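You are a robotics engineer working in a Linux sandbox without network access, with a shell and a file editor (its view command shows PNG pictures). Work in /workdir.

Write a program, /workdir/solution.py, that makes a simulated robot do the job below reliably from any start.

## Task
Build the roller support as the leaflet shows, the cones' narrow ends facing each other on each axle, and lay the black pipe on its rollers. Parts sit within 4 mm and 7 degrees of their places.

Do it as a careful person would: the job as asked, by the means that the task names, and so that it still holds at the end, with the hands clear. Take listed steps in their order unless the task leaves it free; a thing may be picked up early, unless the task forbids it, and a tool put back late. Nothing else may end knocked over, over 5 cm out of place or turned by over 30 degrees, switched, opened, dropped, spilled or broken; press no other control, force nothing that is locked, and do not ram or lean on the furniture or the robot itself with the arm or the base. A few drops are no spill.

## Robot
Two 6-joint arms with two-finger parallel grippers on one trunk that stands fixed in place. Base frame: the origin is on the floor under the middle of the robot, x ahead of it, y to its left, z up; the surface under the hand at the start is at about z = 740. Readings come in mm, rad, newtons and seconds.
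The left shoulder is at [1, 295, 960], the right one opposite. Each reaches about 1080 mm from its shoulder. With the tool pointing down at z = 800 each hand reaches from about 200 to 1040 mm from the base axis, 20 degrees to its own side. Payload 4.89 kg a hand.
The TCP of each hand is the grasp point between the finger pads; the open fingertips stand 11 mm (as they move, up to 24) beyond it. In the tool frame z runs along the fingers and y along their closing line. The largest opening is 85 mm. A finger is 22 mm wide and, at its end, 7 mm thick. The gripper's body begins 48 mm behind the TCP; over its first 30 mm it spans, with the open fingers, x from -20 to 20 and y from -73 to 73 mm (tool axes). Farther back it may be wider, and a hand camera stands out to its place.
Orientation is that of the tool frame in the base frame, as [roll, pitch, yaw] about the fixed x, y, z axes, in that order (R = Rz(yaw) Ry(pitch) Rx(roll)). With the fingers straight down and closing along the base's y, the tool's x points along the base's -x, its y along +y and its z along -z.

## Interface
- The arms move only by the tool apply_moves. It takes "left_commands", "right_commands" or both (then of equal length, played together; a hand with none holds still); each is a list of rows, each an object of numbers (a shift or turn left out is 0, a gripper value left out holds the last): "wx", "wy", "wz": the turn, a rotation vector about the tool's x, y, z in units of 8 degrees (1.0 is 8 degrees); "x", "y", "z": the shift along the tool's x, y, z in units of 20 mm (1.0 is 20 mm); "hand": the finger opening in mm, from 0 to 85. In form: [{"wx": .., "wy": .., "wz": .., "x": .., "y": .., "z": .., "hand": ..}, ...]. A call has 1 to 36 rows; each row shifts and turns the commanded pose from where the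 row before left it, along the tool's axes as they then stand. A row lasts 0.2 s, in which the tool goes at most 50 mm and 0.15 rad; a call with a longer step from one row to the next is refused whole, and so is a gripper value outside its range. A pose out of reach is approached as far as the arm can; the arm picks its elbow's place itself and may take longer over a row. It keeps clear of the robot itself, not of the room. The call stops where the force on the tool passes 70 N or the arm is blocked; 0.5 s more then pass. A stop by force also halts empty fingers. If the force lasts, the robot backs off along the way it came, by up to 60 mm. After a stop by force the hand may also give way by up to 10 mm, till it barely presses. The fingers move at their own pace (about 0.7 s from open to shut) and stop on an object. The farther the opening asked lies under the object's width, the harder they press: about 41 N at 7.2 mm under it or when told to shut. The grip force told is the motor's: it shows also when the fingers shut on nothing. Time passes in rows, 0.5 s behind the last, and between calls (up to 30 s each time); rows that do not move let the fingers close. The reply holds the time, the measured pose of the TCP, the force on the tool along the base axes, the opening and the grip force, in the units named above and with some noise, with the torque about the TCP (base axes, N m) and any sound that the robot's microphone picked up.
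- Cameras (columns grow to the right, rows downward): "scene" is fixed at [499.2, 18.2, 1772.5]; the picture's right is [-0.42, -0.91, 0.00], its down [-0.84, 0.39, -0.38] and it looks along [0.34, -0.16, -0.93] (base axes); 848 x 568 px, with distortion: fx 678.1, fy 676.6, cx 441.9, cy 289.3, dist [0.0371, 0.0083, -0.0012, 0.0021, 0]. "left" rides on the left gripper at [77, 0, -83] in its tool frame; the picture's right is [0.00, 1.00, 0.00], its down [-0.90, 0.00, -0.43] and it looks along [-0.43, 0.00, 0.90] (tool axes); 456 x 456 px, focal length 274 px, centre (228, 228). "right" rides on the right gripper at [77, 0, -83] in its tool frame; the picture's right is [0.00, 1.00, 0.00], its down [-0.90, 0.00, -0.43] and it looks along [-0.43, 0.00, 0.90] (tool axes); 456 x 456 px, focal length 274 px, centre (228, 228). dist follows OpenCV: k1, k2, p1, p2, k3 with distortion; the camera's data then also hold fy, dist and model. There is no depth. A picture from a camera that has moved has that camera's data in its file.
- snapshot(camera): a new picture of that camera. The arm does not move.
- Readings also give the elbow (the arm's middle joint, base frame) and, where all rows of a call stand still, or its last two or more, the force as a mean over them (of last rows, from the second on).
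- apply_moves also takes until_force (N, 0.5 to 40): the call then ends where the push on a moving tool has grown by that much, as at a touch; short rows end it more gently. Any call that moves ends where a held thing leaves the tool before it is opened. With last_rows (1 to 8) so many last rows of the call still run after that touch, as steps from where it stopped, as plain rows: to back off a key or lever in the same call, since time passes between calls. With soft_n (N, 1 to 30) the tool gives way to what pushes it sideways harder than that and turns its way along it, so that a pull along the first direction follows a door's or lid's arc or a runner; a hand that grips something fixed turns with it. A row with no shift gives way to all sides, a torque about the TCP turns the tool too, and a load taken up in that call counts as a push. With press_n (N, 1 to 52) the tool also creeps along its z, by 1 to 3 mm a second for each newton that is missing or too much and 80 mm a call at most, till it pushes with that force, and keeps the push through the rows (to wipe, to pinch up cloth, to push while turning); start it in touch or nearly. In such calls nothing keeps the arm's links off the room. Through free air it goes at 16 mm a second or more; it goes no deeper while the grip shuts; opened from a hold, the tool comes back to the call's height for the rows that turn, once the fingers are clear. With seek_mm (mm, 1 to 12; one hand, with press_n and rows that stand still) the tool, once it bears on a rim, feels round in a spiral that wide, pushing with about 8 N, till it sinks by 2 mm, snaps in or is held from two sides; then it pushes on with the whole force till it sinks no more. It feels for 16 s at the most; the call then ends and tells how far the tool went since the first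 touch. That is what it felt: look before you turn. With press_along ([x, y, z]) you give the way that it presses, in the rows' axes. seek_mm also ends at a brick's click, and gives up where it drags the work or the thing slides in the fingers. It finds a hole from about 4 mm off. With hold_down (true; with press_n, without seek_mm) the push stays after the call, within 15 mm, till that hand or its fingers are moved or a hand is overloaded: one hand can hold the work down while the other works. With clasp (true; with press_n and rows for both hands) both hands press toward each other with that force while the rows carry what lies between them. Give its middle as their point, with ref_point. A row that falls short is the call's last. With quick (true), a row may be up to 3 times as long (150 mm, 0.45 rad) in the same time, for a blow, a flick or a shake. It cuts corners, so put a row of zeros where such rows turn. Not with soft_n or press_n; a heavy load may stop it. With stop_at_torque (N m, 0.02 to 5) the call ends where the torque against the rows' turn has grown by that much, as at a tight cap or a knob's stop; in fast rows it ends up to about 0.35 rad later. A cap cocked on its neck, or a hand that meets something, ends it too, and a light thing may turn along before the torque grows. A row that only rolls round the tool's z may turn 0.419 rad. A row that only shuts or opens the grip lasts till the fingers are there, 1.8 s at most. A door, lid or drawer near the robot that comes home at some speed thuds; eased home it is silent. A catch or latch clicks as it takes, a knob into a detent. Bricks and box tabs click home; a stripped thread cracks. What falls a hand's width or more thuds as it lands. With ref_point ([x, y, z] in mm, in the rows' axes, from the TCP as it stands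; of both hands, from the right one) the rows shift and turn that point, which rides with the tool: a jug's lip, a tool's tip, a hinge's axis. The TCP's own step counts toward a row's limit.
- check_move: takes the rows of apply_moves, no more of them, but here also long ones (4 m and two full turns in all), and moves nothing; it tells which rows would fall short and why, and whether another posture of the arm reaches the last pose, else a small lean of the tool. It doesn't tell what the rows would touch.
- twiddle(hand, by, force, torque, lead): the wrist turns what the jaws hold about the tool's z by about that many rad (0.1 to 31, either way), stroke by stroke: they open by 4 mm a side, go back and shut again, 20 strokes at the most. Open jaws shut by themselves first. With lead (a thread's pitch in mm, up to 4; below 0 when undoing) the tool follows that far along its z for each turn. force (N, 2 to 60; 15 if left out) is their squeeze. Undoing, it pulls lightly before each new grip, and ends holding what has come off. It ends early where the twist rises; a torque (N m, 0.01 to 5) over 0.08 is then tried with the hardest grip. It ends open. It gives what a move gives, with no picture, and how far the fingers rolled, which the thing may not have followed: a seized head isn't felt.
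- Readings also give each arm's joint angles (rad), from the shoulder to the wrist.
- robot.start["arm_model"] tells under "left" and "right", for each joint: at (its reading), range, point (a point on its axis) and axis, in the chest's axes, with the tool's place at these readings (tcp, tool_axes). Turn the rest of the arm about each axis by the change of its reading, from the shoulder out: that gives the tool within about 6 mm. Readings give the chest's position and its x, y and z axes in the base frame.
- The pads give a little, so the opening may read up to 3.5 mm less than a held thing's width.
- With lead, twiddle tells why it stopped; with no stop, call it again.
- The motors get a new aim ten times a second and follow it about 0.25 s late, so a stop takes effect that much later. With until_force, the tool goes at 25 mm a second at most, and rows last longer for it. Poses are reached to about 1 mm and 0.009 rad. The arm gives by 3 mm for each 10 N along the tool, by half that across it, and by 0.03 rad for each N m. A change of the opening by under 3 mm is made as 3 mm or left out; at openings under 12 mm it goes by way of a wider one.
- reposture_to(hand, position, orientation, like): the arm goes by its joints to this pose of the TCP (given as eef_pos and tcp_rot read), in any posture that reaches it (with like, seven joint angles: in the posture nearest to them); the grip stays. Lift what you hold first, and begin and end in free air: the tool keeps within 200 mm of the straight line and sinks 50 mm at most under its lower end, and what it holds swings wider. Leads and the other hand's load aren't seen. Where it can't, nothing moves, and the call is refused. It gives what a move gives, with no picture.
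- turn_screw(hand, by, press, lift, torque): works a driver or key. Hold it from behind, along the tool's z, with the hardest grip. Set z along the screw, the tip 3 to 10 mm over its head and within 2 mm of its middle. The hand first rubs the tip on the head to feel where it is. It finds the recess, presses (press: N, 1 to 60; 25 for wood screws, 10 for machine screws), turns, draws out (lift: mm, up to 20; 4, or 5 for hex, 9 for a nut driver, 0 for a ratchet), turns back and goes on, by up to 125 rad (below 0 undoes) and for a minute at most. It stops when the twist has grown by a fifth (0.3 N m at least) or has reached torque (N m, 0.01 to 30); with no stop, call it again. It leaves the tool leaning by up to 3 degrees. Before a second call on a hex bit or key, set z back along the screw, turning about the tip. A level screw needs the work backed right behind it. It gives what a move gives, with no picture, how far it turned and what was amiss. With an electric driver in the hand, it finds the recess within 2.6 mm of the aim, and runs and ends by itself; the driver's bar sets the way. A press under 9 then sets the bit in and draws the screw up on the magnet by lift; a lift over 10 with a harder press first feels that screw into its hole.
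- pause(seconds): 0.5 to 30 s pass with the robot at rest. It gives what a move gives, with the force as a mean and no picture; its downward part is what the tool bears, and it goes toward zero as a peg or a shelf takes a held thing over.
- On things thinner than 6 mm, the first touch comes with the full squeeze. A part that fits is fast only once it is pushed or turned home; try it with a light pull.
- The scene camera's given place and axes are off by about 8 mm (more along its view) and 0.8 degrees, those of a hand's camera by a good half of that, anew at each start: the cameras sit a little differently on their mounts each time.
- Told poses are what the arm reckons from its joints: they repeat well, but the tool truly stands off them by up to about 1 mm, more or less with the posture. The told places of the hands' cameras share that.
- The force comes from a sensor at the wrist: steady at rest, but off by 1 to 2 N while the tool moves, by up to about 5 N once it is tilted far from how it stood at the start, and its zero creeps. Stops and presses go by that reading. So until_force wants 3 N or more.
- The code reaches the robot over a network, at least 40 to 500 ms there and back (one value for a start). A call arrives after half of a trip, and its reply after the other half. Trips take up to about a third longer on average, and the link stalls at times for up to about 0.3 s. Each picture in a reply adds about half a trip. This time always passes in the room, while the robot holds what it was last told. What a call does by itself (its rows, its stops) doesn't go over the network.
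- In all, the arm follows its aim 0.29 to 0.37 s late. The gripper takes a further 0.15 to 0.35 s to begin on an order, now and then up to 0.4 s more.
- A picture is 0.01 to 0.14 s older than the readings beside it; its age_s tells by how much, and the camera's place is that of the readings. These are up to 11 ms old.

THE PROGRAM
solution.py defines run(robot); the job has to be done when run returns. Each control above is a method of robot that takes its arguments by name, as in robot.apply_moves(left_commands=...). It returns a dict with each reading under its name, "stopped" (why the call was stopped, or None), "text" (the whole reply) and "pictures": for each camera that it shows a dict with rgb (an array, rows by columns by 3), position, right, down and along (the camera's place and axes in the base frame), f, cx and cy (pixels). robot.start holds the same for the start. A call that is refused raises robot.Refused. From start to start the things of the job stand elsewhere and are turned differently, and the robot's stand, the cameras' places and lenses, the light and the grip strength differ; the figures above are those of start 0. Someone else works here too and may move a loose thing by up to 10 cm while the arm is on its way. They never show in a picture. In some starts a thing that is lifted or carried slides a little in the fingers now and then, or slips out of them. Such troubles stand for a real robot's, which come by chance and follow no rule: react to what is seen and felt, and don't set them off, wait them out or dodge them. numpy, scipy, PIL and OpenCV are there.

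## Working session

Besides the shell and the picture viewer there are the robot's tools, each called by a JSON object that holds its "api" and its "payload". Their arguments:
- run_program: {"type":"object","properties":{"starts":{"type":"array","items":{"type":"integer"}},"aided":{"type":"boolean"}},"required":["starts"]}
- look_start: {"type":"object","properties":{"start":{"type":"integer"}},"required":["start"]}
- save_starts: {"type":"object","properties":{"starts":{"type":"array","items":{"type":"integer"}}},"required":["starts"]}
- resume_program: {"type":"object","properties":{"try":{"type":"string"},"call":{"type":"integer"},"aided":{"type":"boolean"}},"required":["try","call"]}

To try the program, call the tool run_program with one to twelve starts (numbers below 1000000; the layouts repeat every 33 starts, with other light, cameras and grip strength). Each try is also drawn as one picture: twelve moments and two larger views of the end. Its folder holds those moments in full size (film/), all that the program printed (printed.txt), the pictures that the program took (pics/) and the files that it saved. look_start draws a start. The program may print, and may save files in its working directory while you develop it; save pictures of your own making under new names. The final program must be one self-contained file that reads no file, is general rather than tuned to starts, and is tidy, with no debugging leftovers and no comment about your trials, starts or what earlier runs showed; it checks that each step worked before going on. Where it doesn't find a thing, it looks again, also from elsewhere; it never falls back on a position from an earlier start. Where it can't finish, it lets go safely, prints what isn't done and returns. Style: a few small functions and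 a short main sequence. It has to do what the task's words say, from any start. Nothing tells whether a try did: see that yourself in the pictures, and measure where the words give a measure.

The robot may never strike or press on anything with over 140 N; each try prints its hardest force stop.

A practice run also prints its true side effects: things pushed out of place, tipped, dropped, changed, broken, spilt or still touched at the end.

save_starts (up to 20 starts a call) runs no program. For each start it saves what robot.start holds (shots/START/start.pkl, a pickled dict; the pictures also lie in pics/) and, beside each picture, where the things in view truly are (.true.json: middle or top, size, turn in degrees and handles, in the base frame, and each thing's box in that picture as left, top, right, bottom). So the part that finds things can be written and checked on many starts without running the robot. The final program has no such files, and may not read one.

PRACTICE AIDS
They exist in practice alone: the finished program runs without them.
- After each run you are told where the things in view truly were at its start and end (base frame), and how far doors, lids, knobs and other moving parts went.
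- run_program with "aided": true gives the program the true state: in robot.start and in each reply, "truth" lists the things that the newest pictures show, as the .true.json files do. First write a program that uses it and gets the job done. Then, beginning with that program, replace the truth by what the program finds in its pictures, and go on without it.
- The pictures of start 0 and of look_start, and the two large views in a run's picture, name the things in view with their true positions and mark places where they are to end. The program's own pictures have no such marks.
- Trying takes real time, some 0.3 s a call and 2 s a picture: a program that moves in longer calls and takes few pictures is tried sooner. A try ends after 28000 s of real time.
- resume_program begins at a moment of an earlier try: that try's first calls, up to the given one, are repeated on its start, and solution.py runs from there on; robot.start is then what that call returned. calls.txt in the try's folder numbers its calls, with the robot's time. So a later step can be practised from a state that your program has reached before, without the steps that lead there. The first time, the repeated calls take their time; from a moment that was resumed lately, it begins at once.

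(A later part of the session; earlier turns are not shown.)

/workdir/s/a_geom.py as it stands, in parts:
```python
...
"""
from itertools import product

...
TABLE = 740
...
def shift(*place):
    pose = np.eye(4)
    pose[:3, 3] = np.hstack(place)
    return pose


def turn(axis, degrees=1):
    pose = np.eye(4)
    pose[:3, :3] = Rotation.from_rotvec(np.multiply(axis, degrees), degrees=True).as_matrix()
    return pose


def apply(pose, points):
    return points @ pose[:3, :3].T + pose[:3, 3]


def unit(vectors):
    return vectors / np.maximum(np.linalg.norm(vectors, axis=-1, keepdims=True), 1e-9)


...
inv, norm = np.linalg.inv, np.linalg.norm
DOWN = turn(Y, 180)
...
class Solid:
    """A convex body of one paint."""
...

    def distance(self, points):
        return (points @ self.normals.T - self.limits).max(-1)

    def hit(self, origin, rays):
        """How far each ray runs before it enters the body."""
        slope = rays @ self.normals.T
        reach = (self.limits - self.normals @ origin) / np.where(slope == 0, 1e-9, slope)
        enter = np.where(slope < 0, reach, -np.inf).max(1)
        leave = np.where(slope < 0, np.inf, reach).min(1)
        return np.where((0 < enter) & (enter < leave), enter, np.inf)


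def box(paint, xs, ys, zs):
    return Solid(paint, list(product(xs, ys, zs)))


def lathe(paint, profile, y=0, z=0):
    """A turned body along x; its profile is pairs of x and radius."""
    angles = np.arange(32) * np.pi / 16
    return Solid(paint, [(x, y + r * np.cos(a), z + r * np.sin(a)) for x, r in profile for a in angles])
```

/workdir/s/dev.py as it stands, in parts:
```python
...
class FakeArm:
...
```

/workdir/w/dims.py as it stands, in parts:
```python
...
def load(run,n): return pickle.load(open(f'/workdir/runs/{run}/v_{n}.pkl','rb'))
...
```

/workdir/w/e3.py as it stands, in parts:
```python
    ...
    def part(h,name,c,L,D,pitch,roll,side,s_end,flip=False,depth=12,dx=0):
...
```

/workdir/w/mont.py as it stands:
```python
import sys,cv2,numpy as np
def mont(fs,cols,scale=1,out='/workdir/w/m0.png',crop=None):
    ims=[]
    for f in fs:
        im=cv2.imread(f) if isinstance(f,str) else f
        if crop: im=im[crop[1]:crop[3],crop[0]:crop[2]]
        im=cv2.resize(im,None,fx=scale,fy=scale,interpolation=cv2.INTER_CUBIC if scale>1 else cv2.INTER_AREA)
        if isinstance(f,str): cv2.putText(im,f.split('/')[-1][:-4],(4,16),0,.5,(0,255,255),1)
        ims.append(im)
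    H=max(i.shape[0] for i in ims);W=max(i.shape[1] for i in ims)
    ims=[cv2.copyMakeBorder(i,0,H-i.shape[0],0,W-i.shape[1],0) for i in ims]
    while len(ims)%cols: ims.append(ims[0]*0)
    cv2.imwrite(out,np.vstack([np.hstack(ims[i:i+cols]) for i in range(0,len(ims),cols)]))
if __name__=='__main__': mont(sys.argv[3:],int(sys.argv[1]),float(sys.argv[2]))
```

```bash
cd /workdir/s && cat > b_models.py <<'EOF'
AXLE_Y, AXLE_Z, AXLE_END, PIN_HOLE = (-50, 50), 55, -121.5, -109
PEG_Y, PEG_Z = {'sleeve': (-387, -183, 183, 387), 'cone': (-325, -245, 245, 325)}, 55
HALF_LENGTH, SAG = {'sleeve': 9, 'cone': 15}, .6


def bench_shape():
    """The racks, the pin block and the pipe's cradle, from the table top midway between the racks."""
    solids = []
    for side in (-1, 1):
        solids += [box('wood', (12.5, 24.5), (side * 165, side * 405), (6, 66)),
                   box('wood', (-11.3, 28.3), (side * 150.2, side * 419.8), (1, 6))]
    solids += [box('wood', (-236.3, -116.7), (368.2, 411.8), (1, 6)), box('wood', (-221.3, -131.7), (376, 404), (6, 34)),
               box('wood', (-211, -151), (-349.8, -190.2), (1, 6))]
    for kind, places in PEG_Y.items():
        end = -2 * HALF_LENGTH[kind] - 2
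        for y in places:
            solids += [lathe('wood', [(0, 6.5), (end + 2, 6.5), (end, 4.5)], y, PEG_Z),
                       lathe('wood', [(0, 9.5), (12.5, 9.5)], y, PEG_Z)]
    return solids


SHAPES = {
    'bench': bench_shape(),
    'room': [box('table', (-290, 240), (-505, 457), (-40, 0)), box('paper', (-200, 400), (495, 900), (-700, 1200)),
             box('paper', (-1200, 400), (-700, -508), (-700, 1200)), box('paper', (246, 400), (-700, 900), (-700, 1200)),
             Solid('paper', [(x, y, z) for x, z in ((52, 0), (204, 255), (240, 0)) for y in (-217, 217)])],
    'chair': [box('red', (-158.8, 11), (-90, 90), (1, 10)), box('red', (0, 8), (-75, 75), (10, 69))]
             + [lathe('steel', [(0, 6.5), (AXLE_END + 3, 6.5), (AXLE_END, 3.5)], y, AXLE_Z) for y in AXLE_Y],
    'sleeve': [lathe('brass', [(-9, 12), (9, 12)])],
    'cone': [lathe('cream', [(-15, 14), (5, 25), (15, 25)])],
    'cheek': [box('red', (-75, 75), (-3, 3), (-44.5, 14)), box('red', (-75, 75), (3, 31), (-44.5, -40))],
    'pin': [lathe('blue', [(-24.5, 6), (-21.5, 8), (-8.5, 8)]), lathe('mirror', [(-8.5, 4), (.5, 4)]),
            lathe('mirror', [(.5, 2.2), (20, 2.2), (24.5, 1)])],
    'pipe': [lathe('yellow', [(end * 88, 24.4), (end * 100.2, 24.4)]) for end in (-1, 1)]
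            + [lathe('black', [(-88, 23.8), (88, 23.8)])],
}


class Thing:
    """A part, or a place for one. It rides on its holder; a shift by way (holder's axes) frees it from there."""

    def __init__(self, kind, local, holder=None, way=(0, 0, 0), solids=None):
        self.kind, self.local, self.holder, self.way = kind, local, holder, np.array(way, float)
        self.solids = solids or SHAPES[kind]
        self.corners = np.vstack([solid.corners for solid in self.solids])

    @property
    def pose(self):
        return self.holder.pose @ self.local if self.holder else self.local

    @property
    def way_out(self):
        return self.holder.pose[:3, :3] @ self.way if self.holder else self.way

    def settle(self, pose, holder=None, way=(0, 0, 0)):
        self.local, self.holder, self.way = inv(holder.pose) @ pose if holder else pose, holder, np.array(way, float)


def on_peg(bench, kind, peg_kind, y):
    half = HALF_LENGTH[kind]
    return Thing(kind, shift(-half, y, PEG_Z - SAG), bench, (-2 * HALF_LENGTH[peg_kind] - 7, 0, 0))


def stock(bench):
    """The parts in their holders."""
    return ([on_peg(bench, kind, kind, y) for kind, places in PEG_Y.items() for y in places]
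            + [Thing('pin', shift(x, 390, 34.5) @ turn(Y, 90), bench, (0, 0, 30)) for x in (-206.5, -146.5)]
            + [Thing('pipe', shift(-181, -270, 29.5) @ turn(Z, 90), bench)])


def leaflet(chair):
    """The parts' places on the chair, in the leaflet's order."""
    seats = []
    for kind, x, flip in (('sleeve', -9, 0), ('cone', -33, 0), ('cone', -63, 180), ('sleeve', -87, 0)):
        way = (AXLE_END - 5 - HALF_LENGTH[kind] - x, 0, 0)
        seats += [Thing(kind, shift(x, y, AXLE_Z) @ turn(Z, flip), chair, way) for y in AXLE_Y]
    seats.append(Thing('cheek', shift(-99, 0, AXLE_Z + .7) @ turn(Z, 90), chair, (AXLE_END - 8 + 99, 0, 0)))
    seats += [Thing('pin', shift(PIN_HOLE, y, AXLE_Z + 7) @ turn(Y, 90), chair, (0, 0, 29)) for y in AXLE_Y]
    seats.append(Thing('pipe', shift(-48, 0, AXLE_Z + 40.7) @ turn(Z, 90), chair, (0, 0, 12)))
    return seats


# ---------------------------------------------------------------- the hand's and the arm's shape

def fingertip(opening):
    """How far the fingertips stand beyond the TCP."""
    return 24 - 13 * (opening / 85) ** 3


def finger_sections(opening):
    """Rows of z, half width in x, inner y and outer y, from the body to the tip."""
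    tip, half = fingertip(opening), opening / 2
    return np.array([(-80, 20, 0, 73), (-58, 20, 0, 62 + half / 4), (-57, 20, 12 + half / 4, 61 + half / 4),
                     (tip - 43, 15, half + 1, half + 29), (tip - 37, 13, half, half + 13),
                     (tip - 6, 11, half, half + 12.5), (tip, 11, half, half + 7)])


def hand_shape(opening):
    rows = finger_sections(opening)
    return [Solid('hand', [(s * (x + 1), side * y, z) for z, x, *ys in rows[i:i + 2] for y in ys for s in (-1, 1)])
            for i in (0, 2, 3, 4, 5) for side in (-1, 1)]


def hand_points(opening):
    rows = finger_sections(opening)
    heights = np.r_[-80:rows[3, 0]:8, np.linspace(rows[3, 0], rows[5, 0], 10), rows[6, 0]]
    sections = np.transpose([np.interp(heights, rows[:, 0], column) for column in rows.T])
    return np.array([(s * x, side * y, z) for z, x, inner, outer in sections for s in np.linspace(-1, 1, 5)
                     for y in np.linspace(inner, outer, 3) for side in (-1, 1)])


def limbs(side, poses):
    """For tool poses: balls (x, y, z, radius) that cover the forearm, the wrist and the camera,
    the reach to spare, and the angle of the last joint."""
    place, x, z = poses[..., :3, 3], poses[..., :3, 0], poses[..., :3, 2]
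    base, flange = np.array([60, 420 * side, 960]), place - 242 * z
    east, north = (flange - base)[..., 0], (flange - base)[..., 1]
    heading = np.arctan2(north, east) + side * np.arcsin(134 / np.maximum(np.hypot(east, north), 135))
    out = np.cos(heading)[..., None] * X + np.sin(heading)[..., None] * Y
    across = np.cross(Z, out)
    pivot = unit(np.cross(z, across))
    knuckle = flange - 100 * pivot
    wrist = knuckle + 127 * side * across
    far, high = ((wrist - base) * out).sum(-1), (wrist - base)[..., 2]
    span = np.hypot(far, high)
    rise = np.arctan2(high, far) + np.arccos(np.clip((425 ** 2 - 392 ** 2 + span ** 2) / (850 * span), -1, 1))
    elbow = base + 425 * (np.cos(rise)[..., None] * out + np.sin(rise)[..., None] * Z) - 7 * side * across
    links = [(elbow, wrist, 44, 9), (wrist + 20 * side * across, knuckle - 20 * pivot, 44, 4),
             (knuckle, flange - 20 * z, 44, 3), (flange, place - 105 * z, 42, 4),
             (place + 85 * x - 95 * z, place + 40 * x - 130 * z, 25, 3), (place - 44 * x - 100 * z,) * 2 + (26, 1)]
    balls = [np.concatenate([a + (b - a) * t, np.full_like(a[..., :1], radius)], -1)
             for a, b, radius, count in links for t in np.linspace(0, 1, count)]
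    roll = np.degrees(np.arctan2((np.cross(x, pivot) * z).sum(-1), -(pivot * x).sum(-1)))
    return np.stack(balls, -2), 817 - span, roll


def gap(points, things, radius=0, within=8):
    """The least distance from things to points, or to balls round them (over their last axis but one)."""
    radius = np.broadcast_to(radius, points.shape[:-1])
    least, margin = np.full(radius.shape, float(within)), radius.max(initial=0) + within
    for thing in things:
        local = apply(inv(thing.pose), points)
        low, high = local.reshape(-1, 3).min(0, initial=1e9) - margin, local.reshape(-1, 3).max(0, initial=-1e9) + margin
        for solid in thing.solids:
            if (solid.low < high).all() and (solid.high > low).all():
                near = ((local > solid.low - margin) & (local < solid.high + margin)).all(-1)
                least[near] = np.minimum(least[near], solid.distance(local[near]) - radius[near])
    return least.min(-1)


EOF
cat > d_plan.py <<'EOF'
# ---------------------------------------------------------------- choosing grips and paths

# Width between the pads, opening to come and go with, and the stretch of the part's x axis that they hold.
HOLDS = {'sleeve': (24, 31, -9, 9), 'cone': (50, 58, 5, 15), 'cheek': (6, 20, -9, 9),
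         'pin': (16, 24, -21.5, -8.5), 'pipe': (48, 62, -9, 9)}
CRUISE, BACK = TABLE + 110, 45
Move = namedtuple('Move', 'cost arm grip part pick seat drop')


@cache
def grips(kind):
    """Tool poses in the part's frame, and how poorly each holds."""
    width, _, start, end = HOLDS[kind]
    line, tip, found = np.linspace(start, end, 9)[:, None] * X, fingertip(width), []
    for flip, pitch, along, depth in product((0, 180), np.arange(-90, 91, 7.5), (-6, -4, -2, 0, 2, 4, 6), (6, 11, 16)):
        grip = shift((start + end) / 2 + along, 0, 0) @ turn(Y, pitch) @ turn(Z, flip) @ DOWN @ shift(0, 0, depth - tip)
        x, _, z = apply(inv(grip), line).T
        cover = np.clip(np.minimum((11 - abs(x)) / 3, (tip - z) / 10), 0, 1).mean()
        if cover > .4 and (abs(pitch) <= 45 or along == 0 or kind in HALF_LENGTH):
            found.append((grip, 3 * (1 - cover) + .01 * abs(along) + .01 * (16 - depth)))
    return map_arrays(found)


def map_arrays(rows):
    return [np.array(column) for column in zip(*rows)]


@cache
def symmetries(kind):
    """The turns that leave a part as it is."""
    spins = [0] if kind == 'cheek' else range(0, 360, 15 if kind == 'pin' else 5)
    flips = (0, 180) if kind in ('sleeve', 'pipe') else (0,)
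    return np.array([turn(X, spin) @ turn(Z, flip) for spin in spins for flip in flips])


def strain(side, poses, room):
    """How awkward tool poses are for an arm; infinite where it can't take them or would touch the room."""
    balls, spare, roll = limbs(side, poses)
    lean = np.degrees(np.arccos(np.clip(-poses[..., 2, 2], -1, 1)))
    able = (spare > 6) & (abs(roll) < 168)
    clear = np.zeros(able.shape)
    clear[able] = gap(balls[able][..., :3], [room], balls[able][..., 3], 30)
    cost = (lean / 30) ** 2 + (np.maximum(60 - spare, 0) / 45) ** 2 + (roll / 170) ** 8 / 2 + ((30 - clear) / 15) ** 2
    return np.where(able & (clear > 4), cost, np.inf)


def access(arm, spot, tools, room):
    """The strain of taking or leaving a part at a spot with each of these tool poses."""
    cost = np.full(tools.shape[:-2], np.inf)
    steep = tools[..., 2, 2] < -.55
    at = tools[steep]
    stages = [at, shift(spot.way_out + 80 * Z) @ at, shift(40 * Z) @ at @ shift(0, 0, -BACK)]
    cost[steep] = np.max([strain(arm.side, stage, room) for stage in stages], 0)
    return cost


def crowding(arm, spot, tool, things):
    """The cost of how close the hand comes to other things while it takes or leaves a part."""
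    width, opening = HOLDS[spot.kind][:2]
    stages = ([(tool @ shift(0, 0, -back), opening) for back in (0, 12, BACK)]
              + [(shift(spot.way_out * share + up * Z) @ tool, width) for share, up in ((0, 0), (.5, 0), (1, 0), (1, 20))])
    others = [thing for thing in things if thing is not spot]
    balls = limbs(arm.side, np.array([pose for pose, _ in stages]))[0].reshape(-1, 4)
    clear = min(gap(np.vstack([apply(pose, hand_points(wide)) for pose, wide in stages]), others, within=6),
                gap(balls[:, :3], others, balls[:, 3], 12) / 2)
    return ((6 - clear) / 4) ** 2 if clear > 1.2 else np.inf


def best_move(arms, parts, seats, things, room):
    """The easiest way for one hand to bring one of the parts to one of the seats, or None."""
    held, poorly = grips(parts[0].kind)
    ends = []
    for spots in (parts, seats):
        tools = np.array([spot.pose @ symmetries(spot.kind) @ held[:, None] for spot in spots])
        cost = np.array([[access(arm, spot, poses, room) for spot, poses in zip(spots, tools)] for arm in arms])
        ends.append((spots, tools, cost, cost.min((1, 3)), set()))
    for _ in range(2500):
        total = poorly + ends[0][3] + ends[1][3]
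        a, g = np.unravel_index(total.argmin(), total.shape)
        if total[a, g] == np.inf:
            break
        chosen = []
        for spots, tools, cost, least, checked in ends:
            s, k = np.unravel_index(cost[a, :, g].argmin(), cost[a, :, g].shape)
            if (a, s, g, k) not in checked:
                checked.add((a, s, g, k))
                cost[a, s, g, k] += crowding(arms[a], spots[s], tools[s, g, k], things)
                least[a, g] = cost[a, :, g].min()
                break
            chosen += [spots[s], symmetries(spots[s].kind)[k]]
        else:
            return Move(total[a, g], arms[a], held[g], *chosen)
    return None


EOF
python3 - <<'EOF'
s=open('a_geom.py').read()
s=s.replace("from itertools import product","from collections import namedtuple\nfrom functools import cache\nfrom itertools import product")
open('a_geom.py','w').write(s)
s=open('b_models.py').read()
s=s.replace("def hand_points(","@cache\ndef hand_points(")
open('b_models.py','w').write(s)
EOF
cat >> dev.py <<'EOF'
def truth0(i):
    T={}
    for t in json.load(open(f'/workdir/shots/{i}/pics/000_scene.true.json'))['things']: T.setdefault(t['name'],[]).append(t)
    return T
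def chair_pose(t):
    T=shift(*t['centre'][:2],740)@turn(Z,t['yaw']+90);return T@shift(74,0,0)
def cheek_pose(t): return shift(*t['centre'][:2],785)@turn(Z,t['yaw']+180)@shift(0,-14,0)
def world(i):
    T=truth0(i);o=np.array(T['heating pipe'][0]['centre'])-[716,-410,770]
    bench=Thing('bench',shift(896.5+o[0],-140+o[1],740));room=Thing('room',np.eye(4),bench)
    chair=Thing('chair',chair_pose(T['roller chair'][0]));cheek=Thing('cheek',cheek_pose(T['front cheek'][0]))
    return bench,room,chair,stock(bench)+[cheek]
def lean(T): return np.degrees(np.arccos(-T[2,2]))
EOF
cat > t3.py <<'EOF'
exec(open('/workdir/s/dev.py').read())
A=[FakeArm(),FakeArm()];A[0].side,A[1].side=1,-1
for i in map(int,sys.argv[1:]):
    bench,room,chair,parts=world(i);things=[bench,room,chair]+parts;out=[];t0=time.time()
    for seat in leaflet(chair):
        src=[p for p in parts if p.kind==seat.kind and p.holder is not chair]
        m=best_move(A,src,[seat],things,room)
        if m is None: out.append(f'{seat.kind[:2]}:NONE');p=src[0];p.settle(seat.pose,chair);continue
        out.append(f"{seat.kind[:2]}{'L' if m.arm.side>0 else 'R'}{m.part.local[1,3]:.0f}:{m.cost:.1f}")
        m.part.settle(seat.pose,chair)
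    print(i,f'{time.time()-t0:.0f}s',' '.join(out),flush=True)
EOF
OMP_NUM_THREADS=1 python3 -m cProfile -s tottime t3.py 0 | head -20
```

```text
0 67s slR-183:1.9 sl:NONE coR-245:0.0 coR-325:0.0 coR245:2.0 coL325:0.9 sl:NONE slL387:4.9 chR111:0.3 piR390:2.5 piL390:2.7 piR-270:0.2
         22642635 function calls (22403810 primitive calls) in 67.615 seconds

   Ordered by: internal time

   ncalls  tottime  percall  cumtime  percall filename:lineno(function)
  2342495   38.860    0.000   38.860    0.000 {method 'reduce' of 'numpy.ufunc' objects}
    19934    6.276    0.000   55.669    0.003 b_models.py:138(gap)
   355650    5.835    0.000    5.835    0.000 a_geom.py:39(apply)
    10078    3.437    0.000    7.584    0.001 b_models.py:113(limbs)
   286670    1.171    0.000    2.680    0.000 _linalg.py:557(inv)
    10078    0.809    0.000    0.833    0.000 shape_base.py:380(stack)
    83063    0.617    0.000    1.362    0.000 a_geom.py:70(distance)
  1600937    0.543    0.000    5.782    0.000 {method 'all' of 'numpy.ndarray' objects}
    61502    0.478    0.000    0.683    0.000 function_base.py:26(linspace)
    30234    0.472    0.000    1.544    0.000 numeric.py:1556(cross)
      222    0.466    0.002    7.282    0.033 d_plan.py:36(strain)
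     9856    0.455    0.000   58.518    0.006 d_plan.py:57(crowding)
       12    0.455    0.038   67.090    5.591 d_plan.py:69(best_move)
   241872    0.396    0.000    0.439    0.000 numeric.py:401(full_like)
```

```bash
cd /workdir/s && python3 - <<'EOF'
s=open('a_geom.py').read()
a=s.index("    def distance(self");b=s.index("    def hit(")
s=s[:a]+s[b:]
open('a_geom.py','w').write(s)
s=open('b_models.py').read()
a=s.index("def gap(")
s=s[:a]+'''def gap(points, things, radius=0, within=6):
    """The least distance from things to each set of points, or of balls round them."""
    columns = np.ascontiguousarray(points.reshape(-1, 3).T)
    radius = np.broadcast_to(radius, points.shape[:-1]).ravel()
    least, margin = np.full(len(radius), float(within)), radius.max(initial=0) + within

    def near(columns, corners):
        low, high = corners.min(0)[:, None] - margin, corners.max(0)[:, None] + margin
        return np.flatnonzero(((columns > low) & (columns < high)).all(0))

    for thing in things:
        rough = near(columns, apply(thing.pose, thing.corners))
        local = thing.pose[:3, :3].T @ (columns[:, rough] - thing.pose[:3, 3:])
        for solid in thing.solids:
            close = near(local, solid.corners)
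            distance = (solid.normals @ local[:, close] - solid.limits[:, None]).max(0) - radius[rough[close]]
            least[rough[close]] = np.minimum(least[rough[close]], distance)
    return least.reshape(points.shape[:-1]).min(-1)


'''
a=s.index("@cache\ndef hand_points");b=s.index("def limbs")
s=s[:a]+'''def hand_points(poses, opening):
    """Points on the fingers' edges at each tool pose."""
    rows = finger_sections(opening)
    heights = np.r_[-80:rows[3, 0]:9, np.linspace(rows[3, 0], rows[5, 0], 10), rows[6, 0]]
    sections = np.transpose([np.interp(heights, rows[:, 0], column) for column in rows.T])
    points = [(s * x, side * y, z, 1) for z, x, inner, outer in sections for side in (-1, 1)
              for s, y in ((-1, inner), (-1, outer), (0, outer), (1, outer), (1, inner))]
    return np.array(points) @ poses[..., :3, :].swapaxes(-1, -2)


'''+s[b:]
open('b_models.py','w').write(s)
s=open('d_plan.py').read()
a=s.index("@cache\ndef grips");b=s.index("@cache\ndef symm")
s=s[:a]+'''@cache
def grips(kind):
    """Tool poses in the part's frame, and how poorly each holds."""
    width, _, start, end = HOLDS[kind]
    line, tip, poses, costs = np.linspace(start, end, 9)[:, None] * X, fingertip(width), [], []
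    flips = (0,) if kind in REVERSIBLE else (0, 180)
    alongs = range(-6, 7, 2) if kind == 'sleeve' else (-4, 0, 4)
    for flip, pitch, along, depth in product(flips, np.arange(-90, 91, 7.5), alongs, (1, 6, 11, 16)):
        grip = shift((start + end) / 2 + along, 0, 0) @ turn(Y, pitch) @ turn(Z, flip) @ DOWN @ shift(0, 0, depth - tip)
        x, _, z = apply(inv(grip), line).T
        cover = np.clip(np.minimum((11 - abs(x)) / 3, (tip - z) / 10), 0, 1).mean()
        if cover > .4:
            poses.append(grip), costs.append(3 * (1 - cover) + .01 * (abs(along) - depth + 16))
    return np.array(poses), np.array(costs)


'''+s[b:]
s=s.replace("if kind in ('sleeve', 'pipe')","if kind in REVERSIBLE").replace("CRUISE, BACK =","REVERSIBLE = ('sleeve', 'pipe')\nCRUISE, BACK =")
a=s.index("def access(")
s=s[:a]+'''def access(side, spot, tools, things, room):
    """The cost of taking or leaving a part at a spot with each of these tool poses; infinite where it can't be done."""
    width, opening = HOLDS[spot.kind][:2]
    stages = np.array([tools, shift(spot.way_out + 80 * Z) @ tools, shift(40 * Z) @ tools @ shift(0, 0, -BACK)])
    cost = strain(side, stages, room).max(0)
    others = [thing for thing in things if thing is not spot]
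    for share in (0, .5, 1) if spot.way.any() else (0,):
        able = cost < np.inf
        poses = shift(spot.way_out * share) @ tools[able]
        balls = limbs(side, poses)[0]
        clear = np.minimum(gap(hand_points(poses, width if share else opening), others),
                           gap(balls[..., :3], others, balls[..., 3], 12) / 2)
        cost[able] += np.where(clear > 1.2, ((6 - clear) / (6 if share else 4)) ** 2, np.inf)
    return cost


def best_move(arms, parts, seats, things, room):
    """The easiest way for one hand to bring one of the parts to one of the seats, or None."""
    held, poorly = grips(parts[0].kind)
    turns, spots = symmetries(parts[0].kind), parts + seats
    tools = np.array([spot.pose @ turns @ held[:, None] for spot in spots])
    cost = np.array([leaning(tools)] * len(arms))
    known = np.zeros(cost.shape, bool)
    ends = slice(len(parts)), slice(len(parts), None)
    for limit in np.geomspace(.5, 16, 11):
        for a, s in product(range(len(arms)), range(len(spots))):
            other_end = cost[a, ends[s < len(parts)]].min((0, 2))
            due = ~known[a, s] & (cost[a, s] + (poorly + other_end)[:, None] <= limit)
            if due.any():
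                cost[a, s][due] = access(arms[a].side, spots[s], tools[s][due], things, room)
                known[a, s] |= due
        total = poorly + sum(cost[:, end].min((1, 3)) for end in ends)
        if total.min() <= limit:
            a, g = np.unravel_index(total.argmin(), total.shape)
            (part, pick), (seat, drop) = (divmod(cost[a, end, g].argmin(), len(turns)) for end in ends)
            return Move(total.min(), arms[a], held[g], parts[part], turns[pick], seats[seat], turns[drop])
    return None


'''
s=s.replace('''def strain(side''','''def leaning(poses):
    lean = np.degrees(np.arccos(np.clip(-poses[..., 2, 2], -1, 1)))
    return np.where(lean < 58, (lean / 30) ** 2, np.inf)


def strain(side''').replace('''    lean = np.degrees(np.arccos(np.clip(-poses[..., 2, 2], -1, 1)))
    able''','    able').replace("cost = (lean / 30) ** 2 +","cost = leaning(poses) +")
open('d_plan.py','w').write(s)
EOF
OMP_NUM_THREADS=1 python3 -m cProfile -s tottime t3.py 0 | head -16
```

```text
0 5s slR-183:1.7 slL183:2.2 coR-245:0.0 coR-325:0.1 coR245:1.8 coL325:0.9 slR-387:2.3 slL387:3.9 chR111:0.3 piR390:2.0 piL390:2.2 piR-270:0.2
         3809584 function calls (3744962 primitive calls) in 5.012 seconds

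   Ordered by: internal time

   ncalls  tottime  percall  cumtime  percall filename:lineno(function)
   362100    0.908    0.000    0.908    0.000 {method 'reduce' of 'numpy.ufunc' objects}
     1664    0.822    0.000    3.068    0.002 b_models.py:139(gap)
    92780    0.646    0.000    1.877    0.000 b_models.py:145(near)
      952    0.303    0.000    0.685    0.001 b_models.py:114(limbs)
       12    0.136    0.011    4.500    0.375 d_plan.py:66(best_move)
    23276    0.105    0.000    0.105    0.000 a_geom.py:39(apply)
    92780    0.095    0.000    0.331    0.000 numeric.py:680(flatnonzero)
    67/64    0.090    0.001    0.094    0.001 {built-in method _imp.create_dynamic}
     7384    0.088    0.000    0.088    0.000 {built-in method numpy.array}
      712    0.081    0.000    0.157    0.000 b_models.py:104(hand_points)
```

```bash
cd /workdir/s && export OMP_NUM_THREADS=1; python3 t3.py $(seq 1 16) > /tmp/o1 & OMP_NUM_THREADS=1 python3 /workdir/s/t3.py $(seq 17 32) > /tmp/o2; wait; cat /tmp/o1 /tmp/o2
```

```text
1 4s slR-183:1.7 slL183:2.2 coR-245:0.1 coR-325:0.2 coL245:0.2 coL325:0.6 slR-387:2.4 slL387:4.1 chL186:0.6 piL390:2.0 piL390:2.1 piR-270:0.2
2 4s slR-183:1.9 slR183:3.1 coR-245:0.2 coR-325:0.3 coL245:1.3 coR325:3.4 slR-387:2.2 slL387:5.8 chR71:0.6 piL390:2.0 piR390:3.0 piR-270:0.2
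3 4s slR-183:1.7 slR183:2.0 coR-245:0.0 coR-325:0.1 coR245:1.1 coR325:2.1 slR-387:2.1 slL387:4.5 chR39:0.2 piR390:2.0 piL390:2.0 piR-270:0.2
4 4s slR-183:1.7 slR183:2.5 coR-245:0.1 coR-325:0.1 coL245:0.3 coL325:1.9 slR-387:2.4 slL387:4.5 chR115:0.4 piR390:2.0 piR390:3.9 piR-270:0.2
5 4s slR-183:1.7 slR183:2.3 coR-245:0.0 coR-325:0.1 coR245:1.7 coL325:2.7 slR-387:2.3 slL387:4.0 chR-42:0.2 piR390:2.0 piL390:2.0 piR-270:0.2
6 4s slR-183:1.9 slR183:3.0 coR-245:0.2 coR-325:0.3 coR245:2.9 coR325:5.9 slR-387:2.2 slL387:6.1 chR33:0.2 piR390:2.0 piR390:2.8 piR-270:0.3
7 4s slR-183:1.8 slR183:2.6 coR-245:0.2 coR-325:0.3 coL245:1.3 coL325:2.2 slR-387:2.5 sl:NONE chR89:0.2 piR390:3.0 piR390:3.1 piR-270:0.2
8 4s slR-183:1.7 slR183:2.1 coR-245:0.0 coR-325:0.1 coR245:1.0 coL325:1.3 slR-387:2.1 slL387:4.6 chR32:0.2 piR390:2.0 piR390:2.1 piR-270:0.2
9 4s slR-183:1.9 slR183:3.7 coR-245:0.2 coR-325:0.2 coR245:3.0 coR325:6.0 slR-387:2.3 slL387:5.1 chR11:0.2 piL390:2.0 piR390:2.6 piR-270:0.2
10 4s slR-183:1.7 slR183:2.4 coR-245:0.1 coR-325:0.1 coR245:1.5 coL325:1.8 slR-387:2.4 sl:NONE chR90:0.2 piR390:2.2 piR390:2.8 piR-270:0.2
11 4s slR-183:1.7 slR183:2.3 coR-245:0.0 coR-325:0.1 coR245:1.7 coL325:2.3 slR-387:2.3 slL387:3.9 chR110:0.2 piR390:2.0 piL390:2.0 piR-270:0.2
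12 4s slR-183:1.7 slR183:2.3 coR-245:0.0 coR-325:0.1 coL245:0.7 coL325:2.6 slR-387:2.3 slL387:4.3 chR78:0.4 piL390:2.0 piR390:2.0 piR-270:0.2
13 4s slR-183:1.7 slL183:2.2 coR-245:0.0 coR-325:0.1 coL245:0.5 coL325:0.4 slR-387:2.3 slL387:4.2 chR177:0.2 piL390:2.5 piL390:2.3 piR-270:0.2
14 3s slR-183:1.7 slR183:2.5 coR-245:0.1 coR-325:0.2 coL245:0.3 coL325:1.7 slR-387:2.4 slL387:4.3 chR85:0.4 piL390:2.0 piR390:3.0 piR-270:0.2
15 3s slR-183:1.7 slL183:2.8 coR-245:0.0 coR-325:0.1 coL245:0.5 coL325:1.2 slR-387:2.3 slL387:3.8 chL97:0.3 piL390:2.0 piL390:2.0 piR-270:0.2
16 4s slR-183:1.7 slR183:2.3 coR-245:0.0 coR-325:0.1 coR245:1.7 coL325:2.7 slR-387:2.3 slL387:3.9 chR101:0.2 piL390:2.0 piL390:2.0 piR-270:0.2
17 4s slR-183:1.7 slR183:2.1 coR-245:0.0 coR-325:0.1 coR245:0.9 coR325:1.8 slR-387:2.1 slL387:4.8 chR99:0.2 piL390:2.0 piR390:2.0 piR-270:0.2
18 4s slR-183:2.1 slR183:2.4 coR-325:0.5 coR-245:0.7 coR245:0.9 coR325:1.8 slR-387:2.5 slR387:6.2 chR22:0.2 piR390:2.3 piR390:2.4 piR-270:0.2
19 3s slR-183:1.7 slR183:2.3 coR-245:0.0 coR-325:0.1 coR245:1.7 coL325:2.4 slR-387:2.3 slL387:4.0 chR66:0.2 piR390:2.0 piL390:2.0 piR-270:0.2
20 3s slR-183:1.7 slR183:2.1 coR-245:0.0 coR-325:0.1 coR245:1.1 coL325:1.9 slR-387:2.1 slL387:4.5 ch:NONE piR390:2.0 piL390:2.0 piR-270:0.2
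21 4s slR-183:1.9 slR183:3.0 coR-245:0.2 coR-325:0.2 coR245:2.3 coR325:3.8 slR-387:2.2 slL387:5.6 chR1:0.3 piR390:2.0 piL390:2.1 piR-270:0.2
22 4s slR-183:1.9 slR183:3.1 coR-245:0.2 coR-325:0.3 coR245:2.0 coR325:3.4 slR-387:2.2 slL387:6.7 chR-10:0.2 piR390:2.0 piR390:3.7 piR-270:0.2
23 4s slR-183:2.1 slR183:3.1 coR-245:0.4 coR-325:0.8 coL245:0.3 coL325:1.3 slR-387:2.7 slL387:5.7 chL147:0.9 piL390:2.3 piR390:3.1 piR-270:0.2
24 4s slR-183:2.0 slR183:3.0 coR-245:0.3 coR-325:0.2 coR245:2.2 coL325:3.0 slR-387:2.3 sl:NONE chR103:0.6 piR390:3.0 piR390:2.8 piR-270:0.3
25 3s slR-183:1.7 slR183:1.9 coR-245:0.0 coR-325:0.0 coR245:0.9 coR325:1.3 slR-387:2.1 slR387:3.8 chR87:0.4 piR390:2.0 piR390:2.0 piR-270:0.2
26 4s slR-183:1.9 slR183:2.9 coR-245:0.2 coR-325:0.1 coR245:2.7 coL325:0.9 slR-387:2.3 slL387:4.9 chR-138:0.2 piR390:2.7 piL390:3.1 piR-270:0.2
27 4s slR-183:1.7 slR183:2.4 coR-245:0.1 coR-325:0.1 coR245:1.5 coL325:1.8 slR-387:2.4 sl:NONE chR56:0.2 piR390:2.0 piR390:2.8 piR-270:0.2
28 4s slR-183:1.9 slR183:3.0 coR-245:0.2 coR-325:0.3 coR245:2.1 coR325:3.5 slR-387:2.2 slL387:6.5 chR36:0.6 piR390:2.0 piR390:3.7 piR-270:0.2
29 4s slR-183:1.7 slR183:2.1 coR-245:0.1 coR-325:0.1 coR245:0.9 coR325:1.8 slR-387:2.2 slR387:6.1 chR0:0.4 piR390:2.0 piR390:2.1 piR-270:0.2
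30 4s slR-183:1.9 slR183:3.0 coR-245:0.2 coR-325:0.2 coR245:2.3 coL325:1.9 slR-387:2.2 slL387:7.1 chR73:0.2 piR390:2.0 piR390:2.8 piR-270:0.2
31 4s slR-183:1.7 slR183:2.1 coR-245:0.0 coR-325:0.1 coR245:1.1 coR325:2.1 slR-387:2.1 slL387:4.8 chR42:0.2 piR390:2.0 piR390:2.1 piR-270:0.2
32 4s slR-183:1.7 slR183:2.3 coR-245:0.0 coR-325:0.1 coR245:1.5 coL325:1.0 slR-387:2.3 slL387:4.9 chR16:0.3 piR390:2.0 piR390:2.7 piR-270:0.2
```

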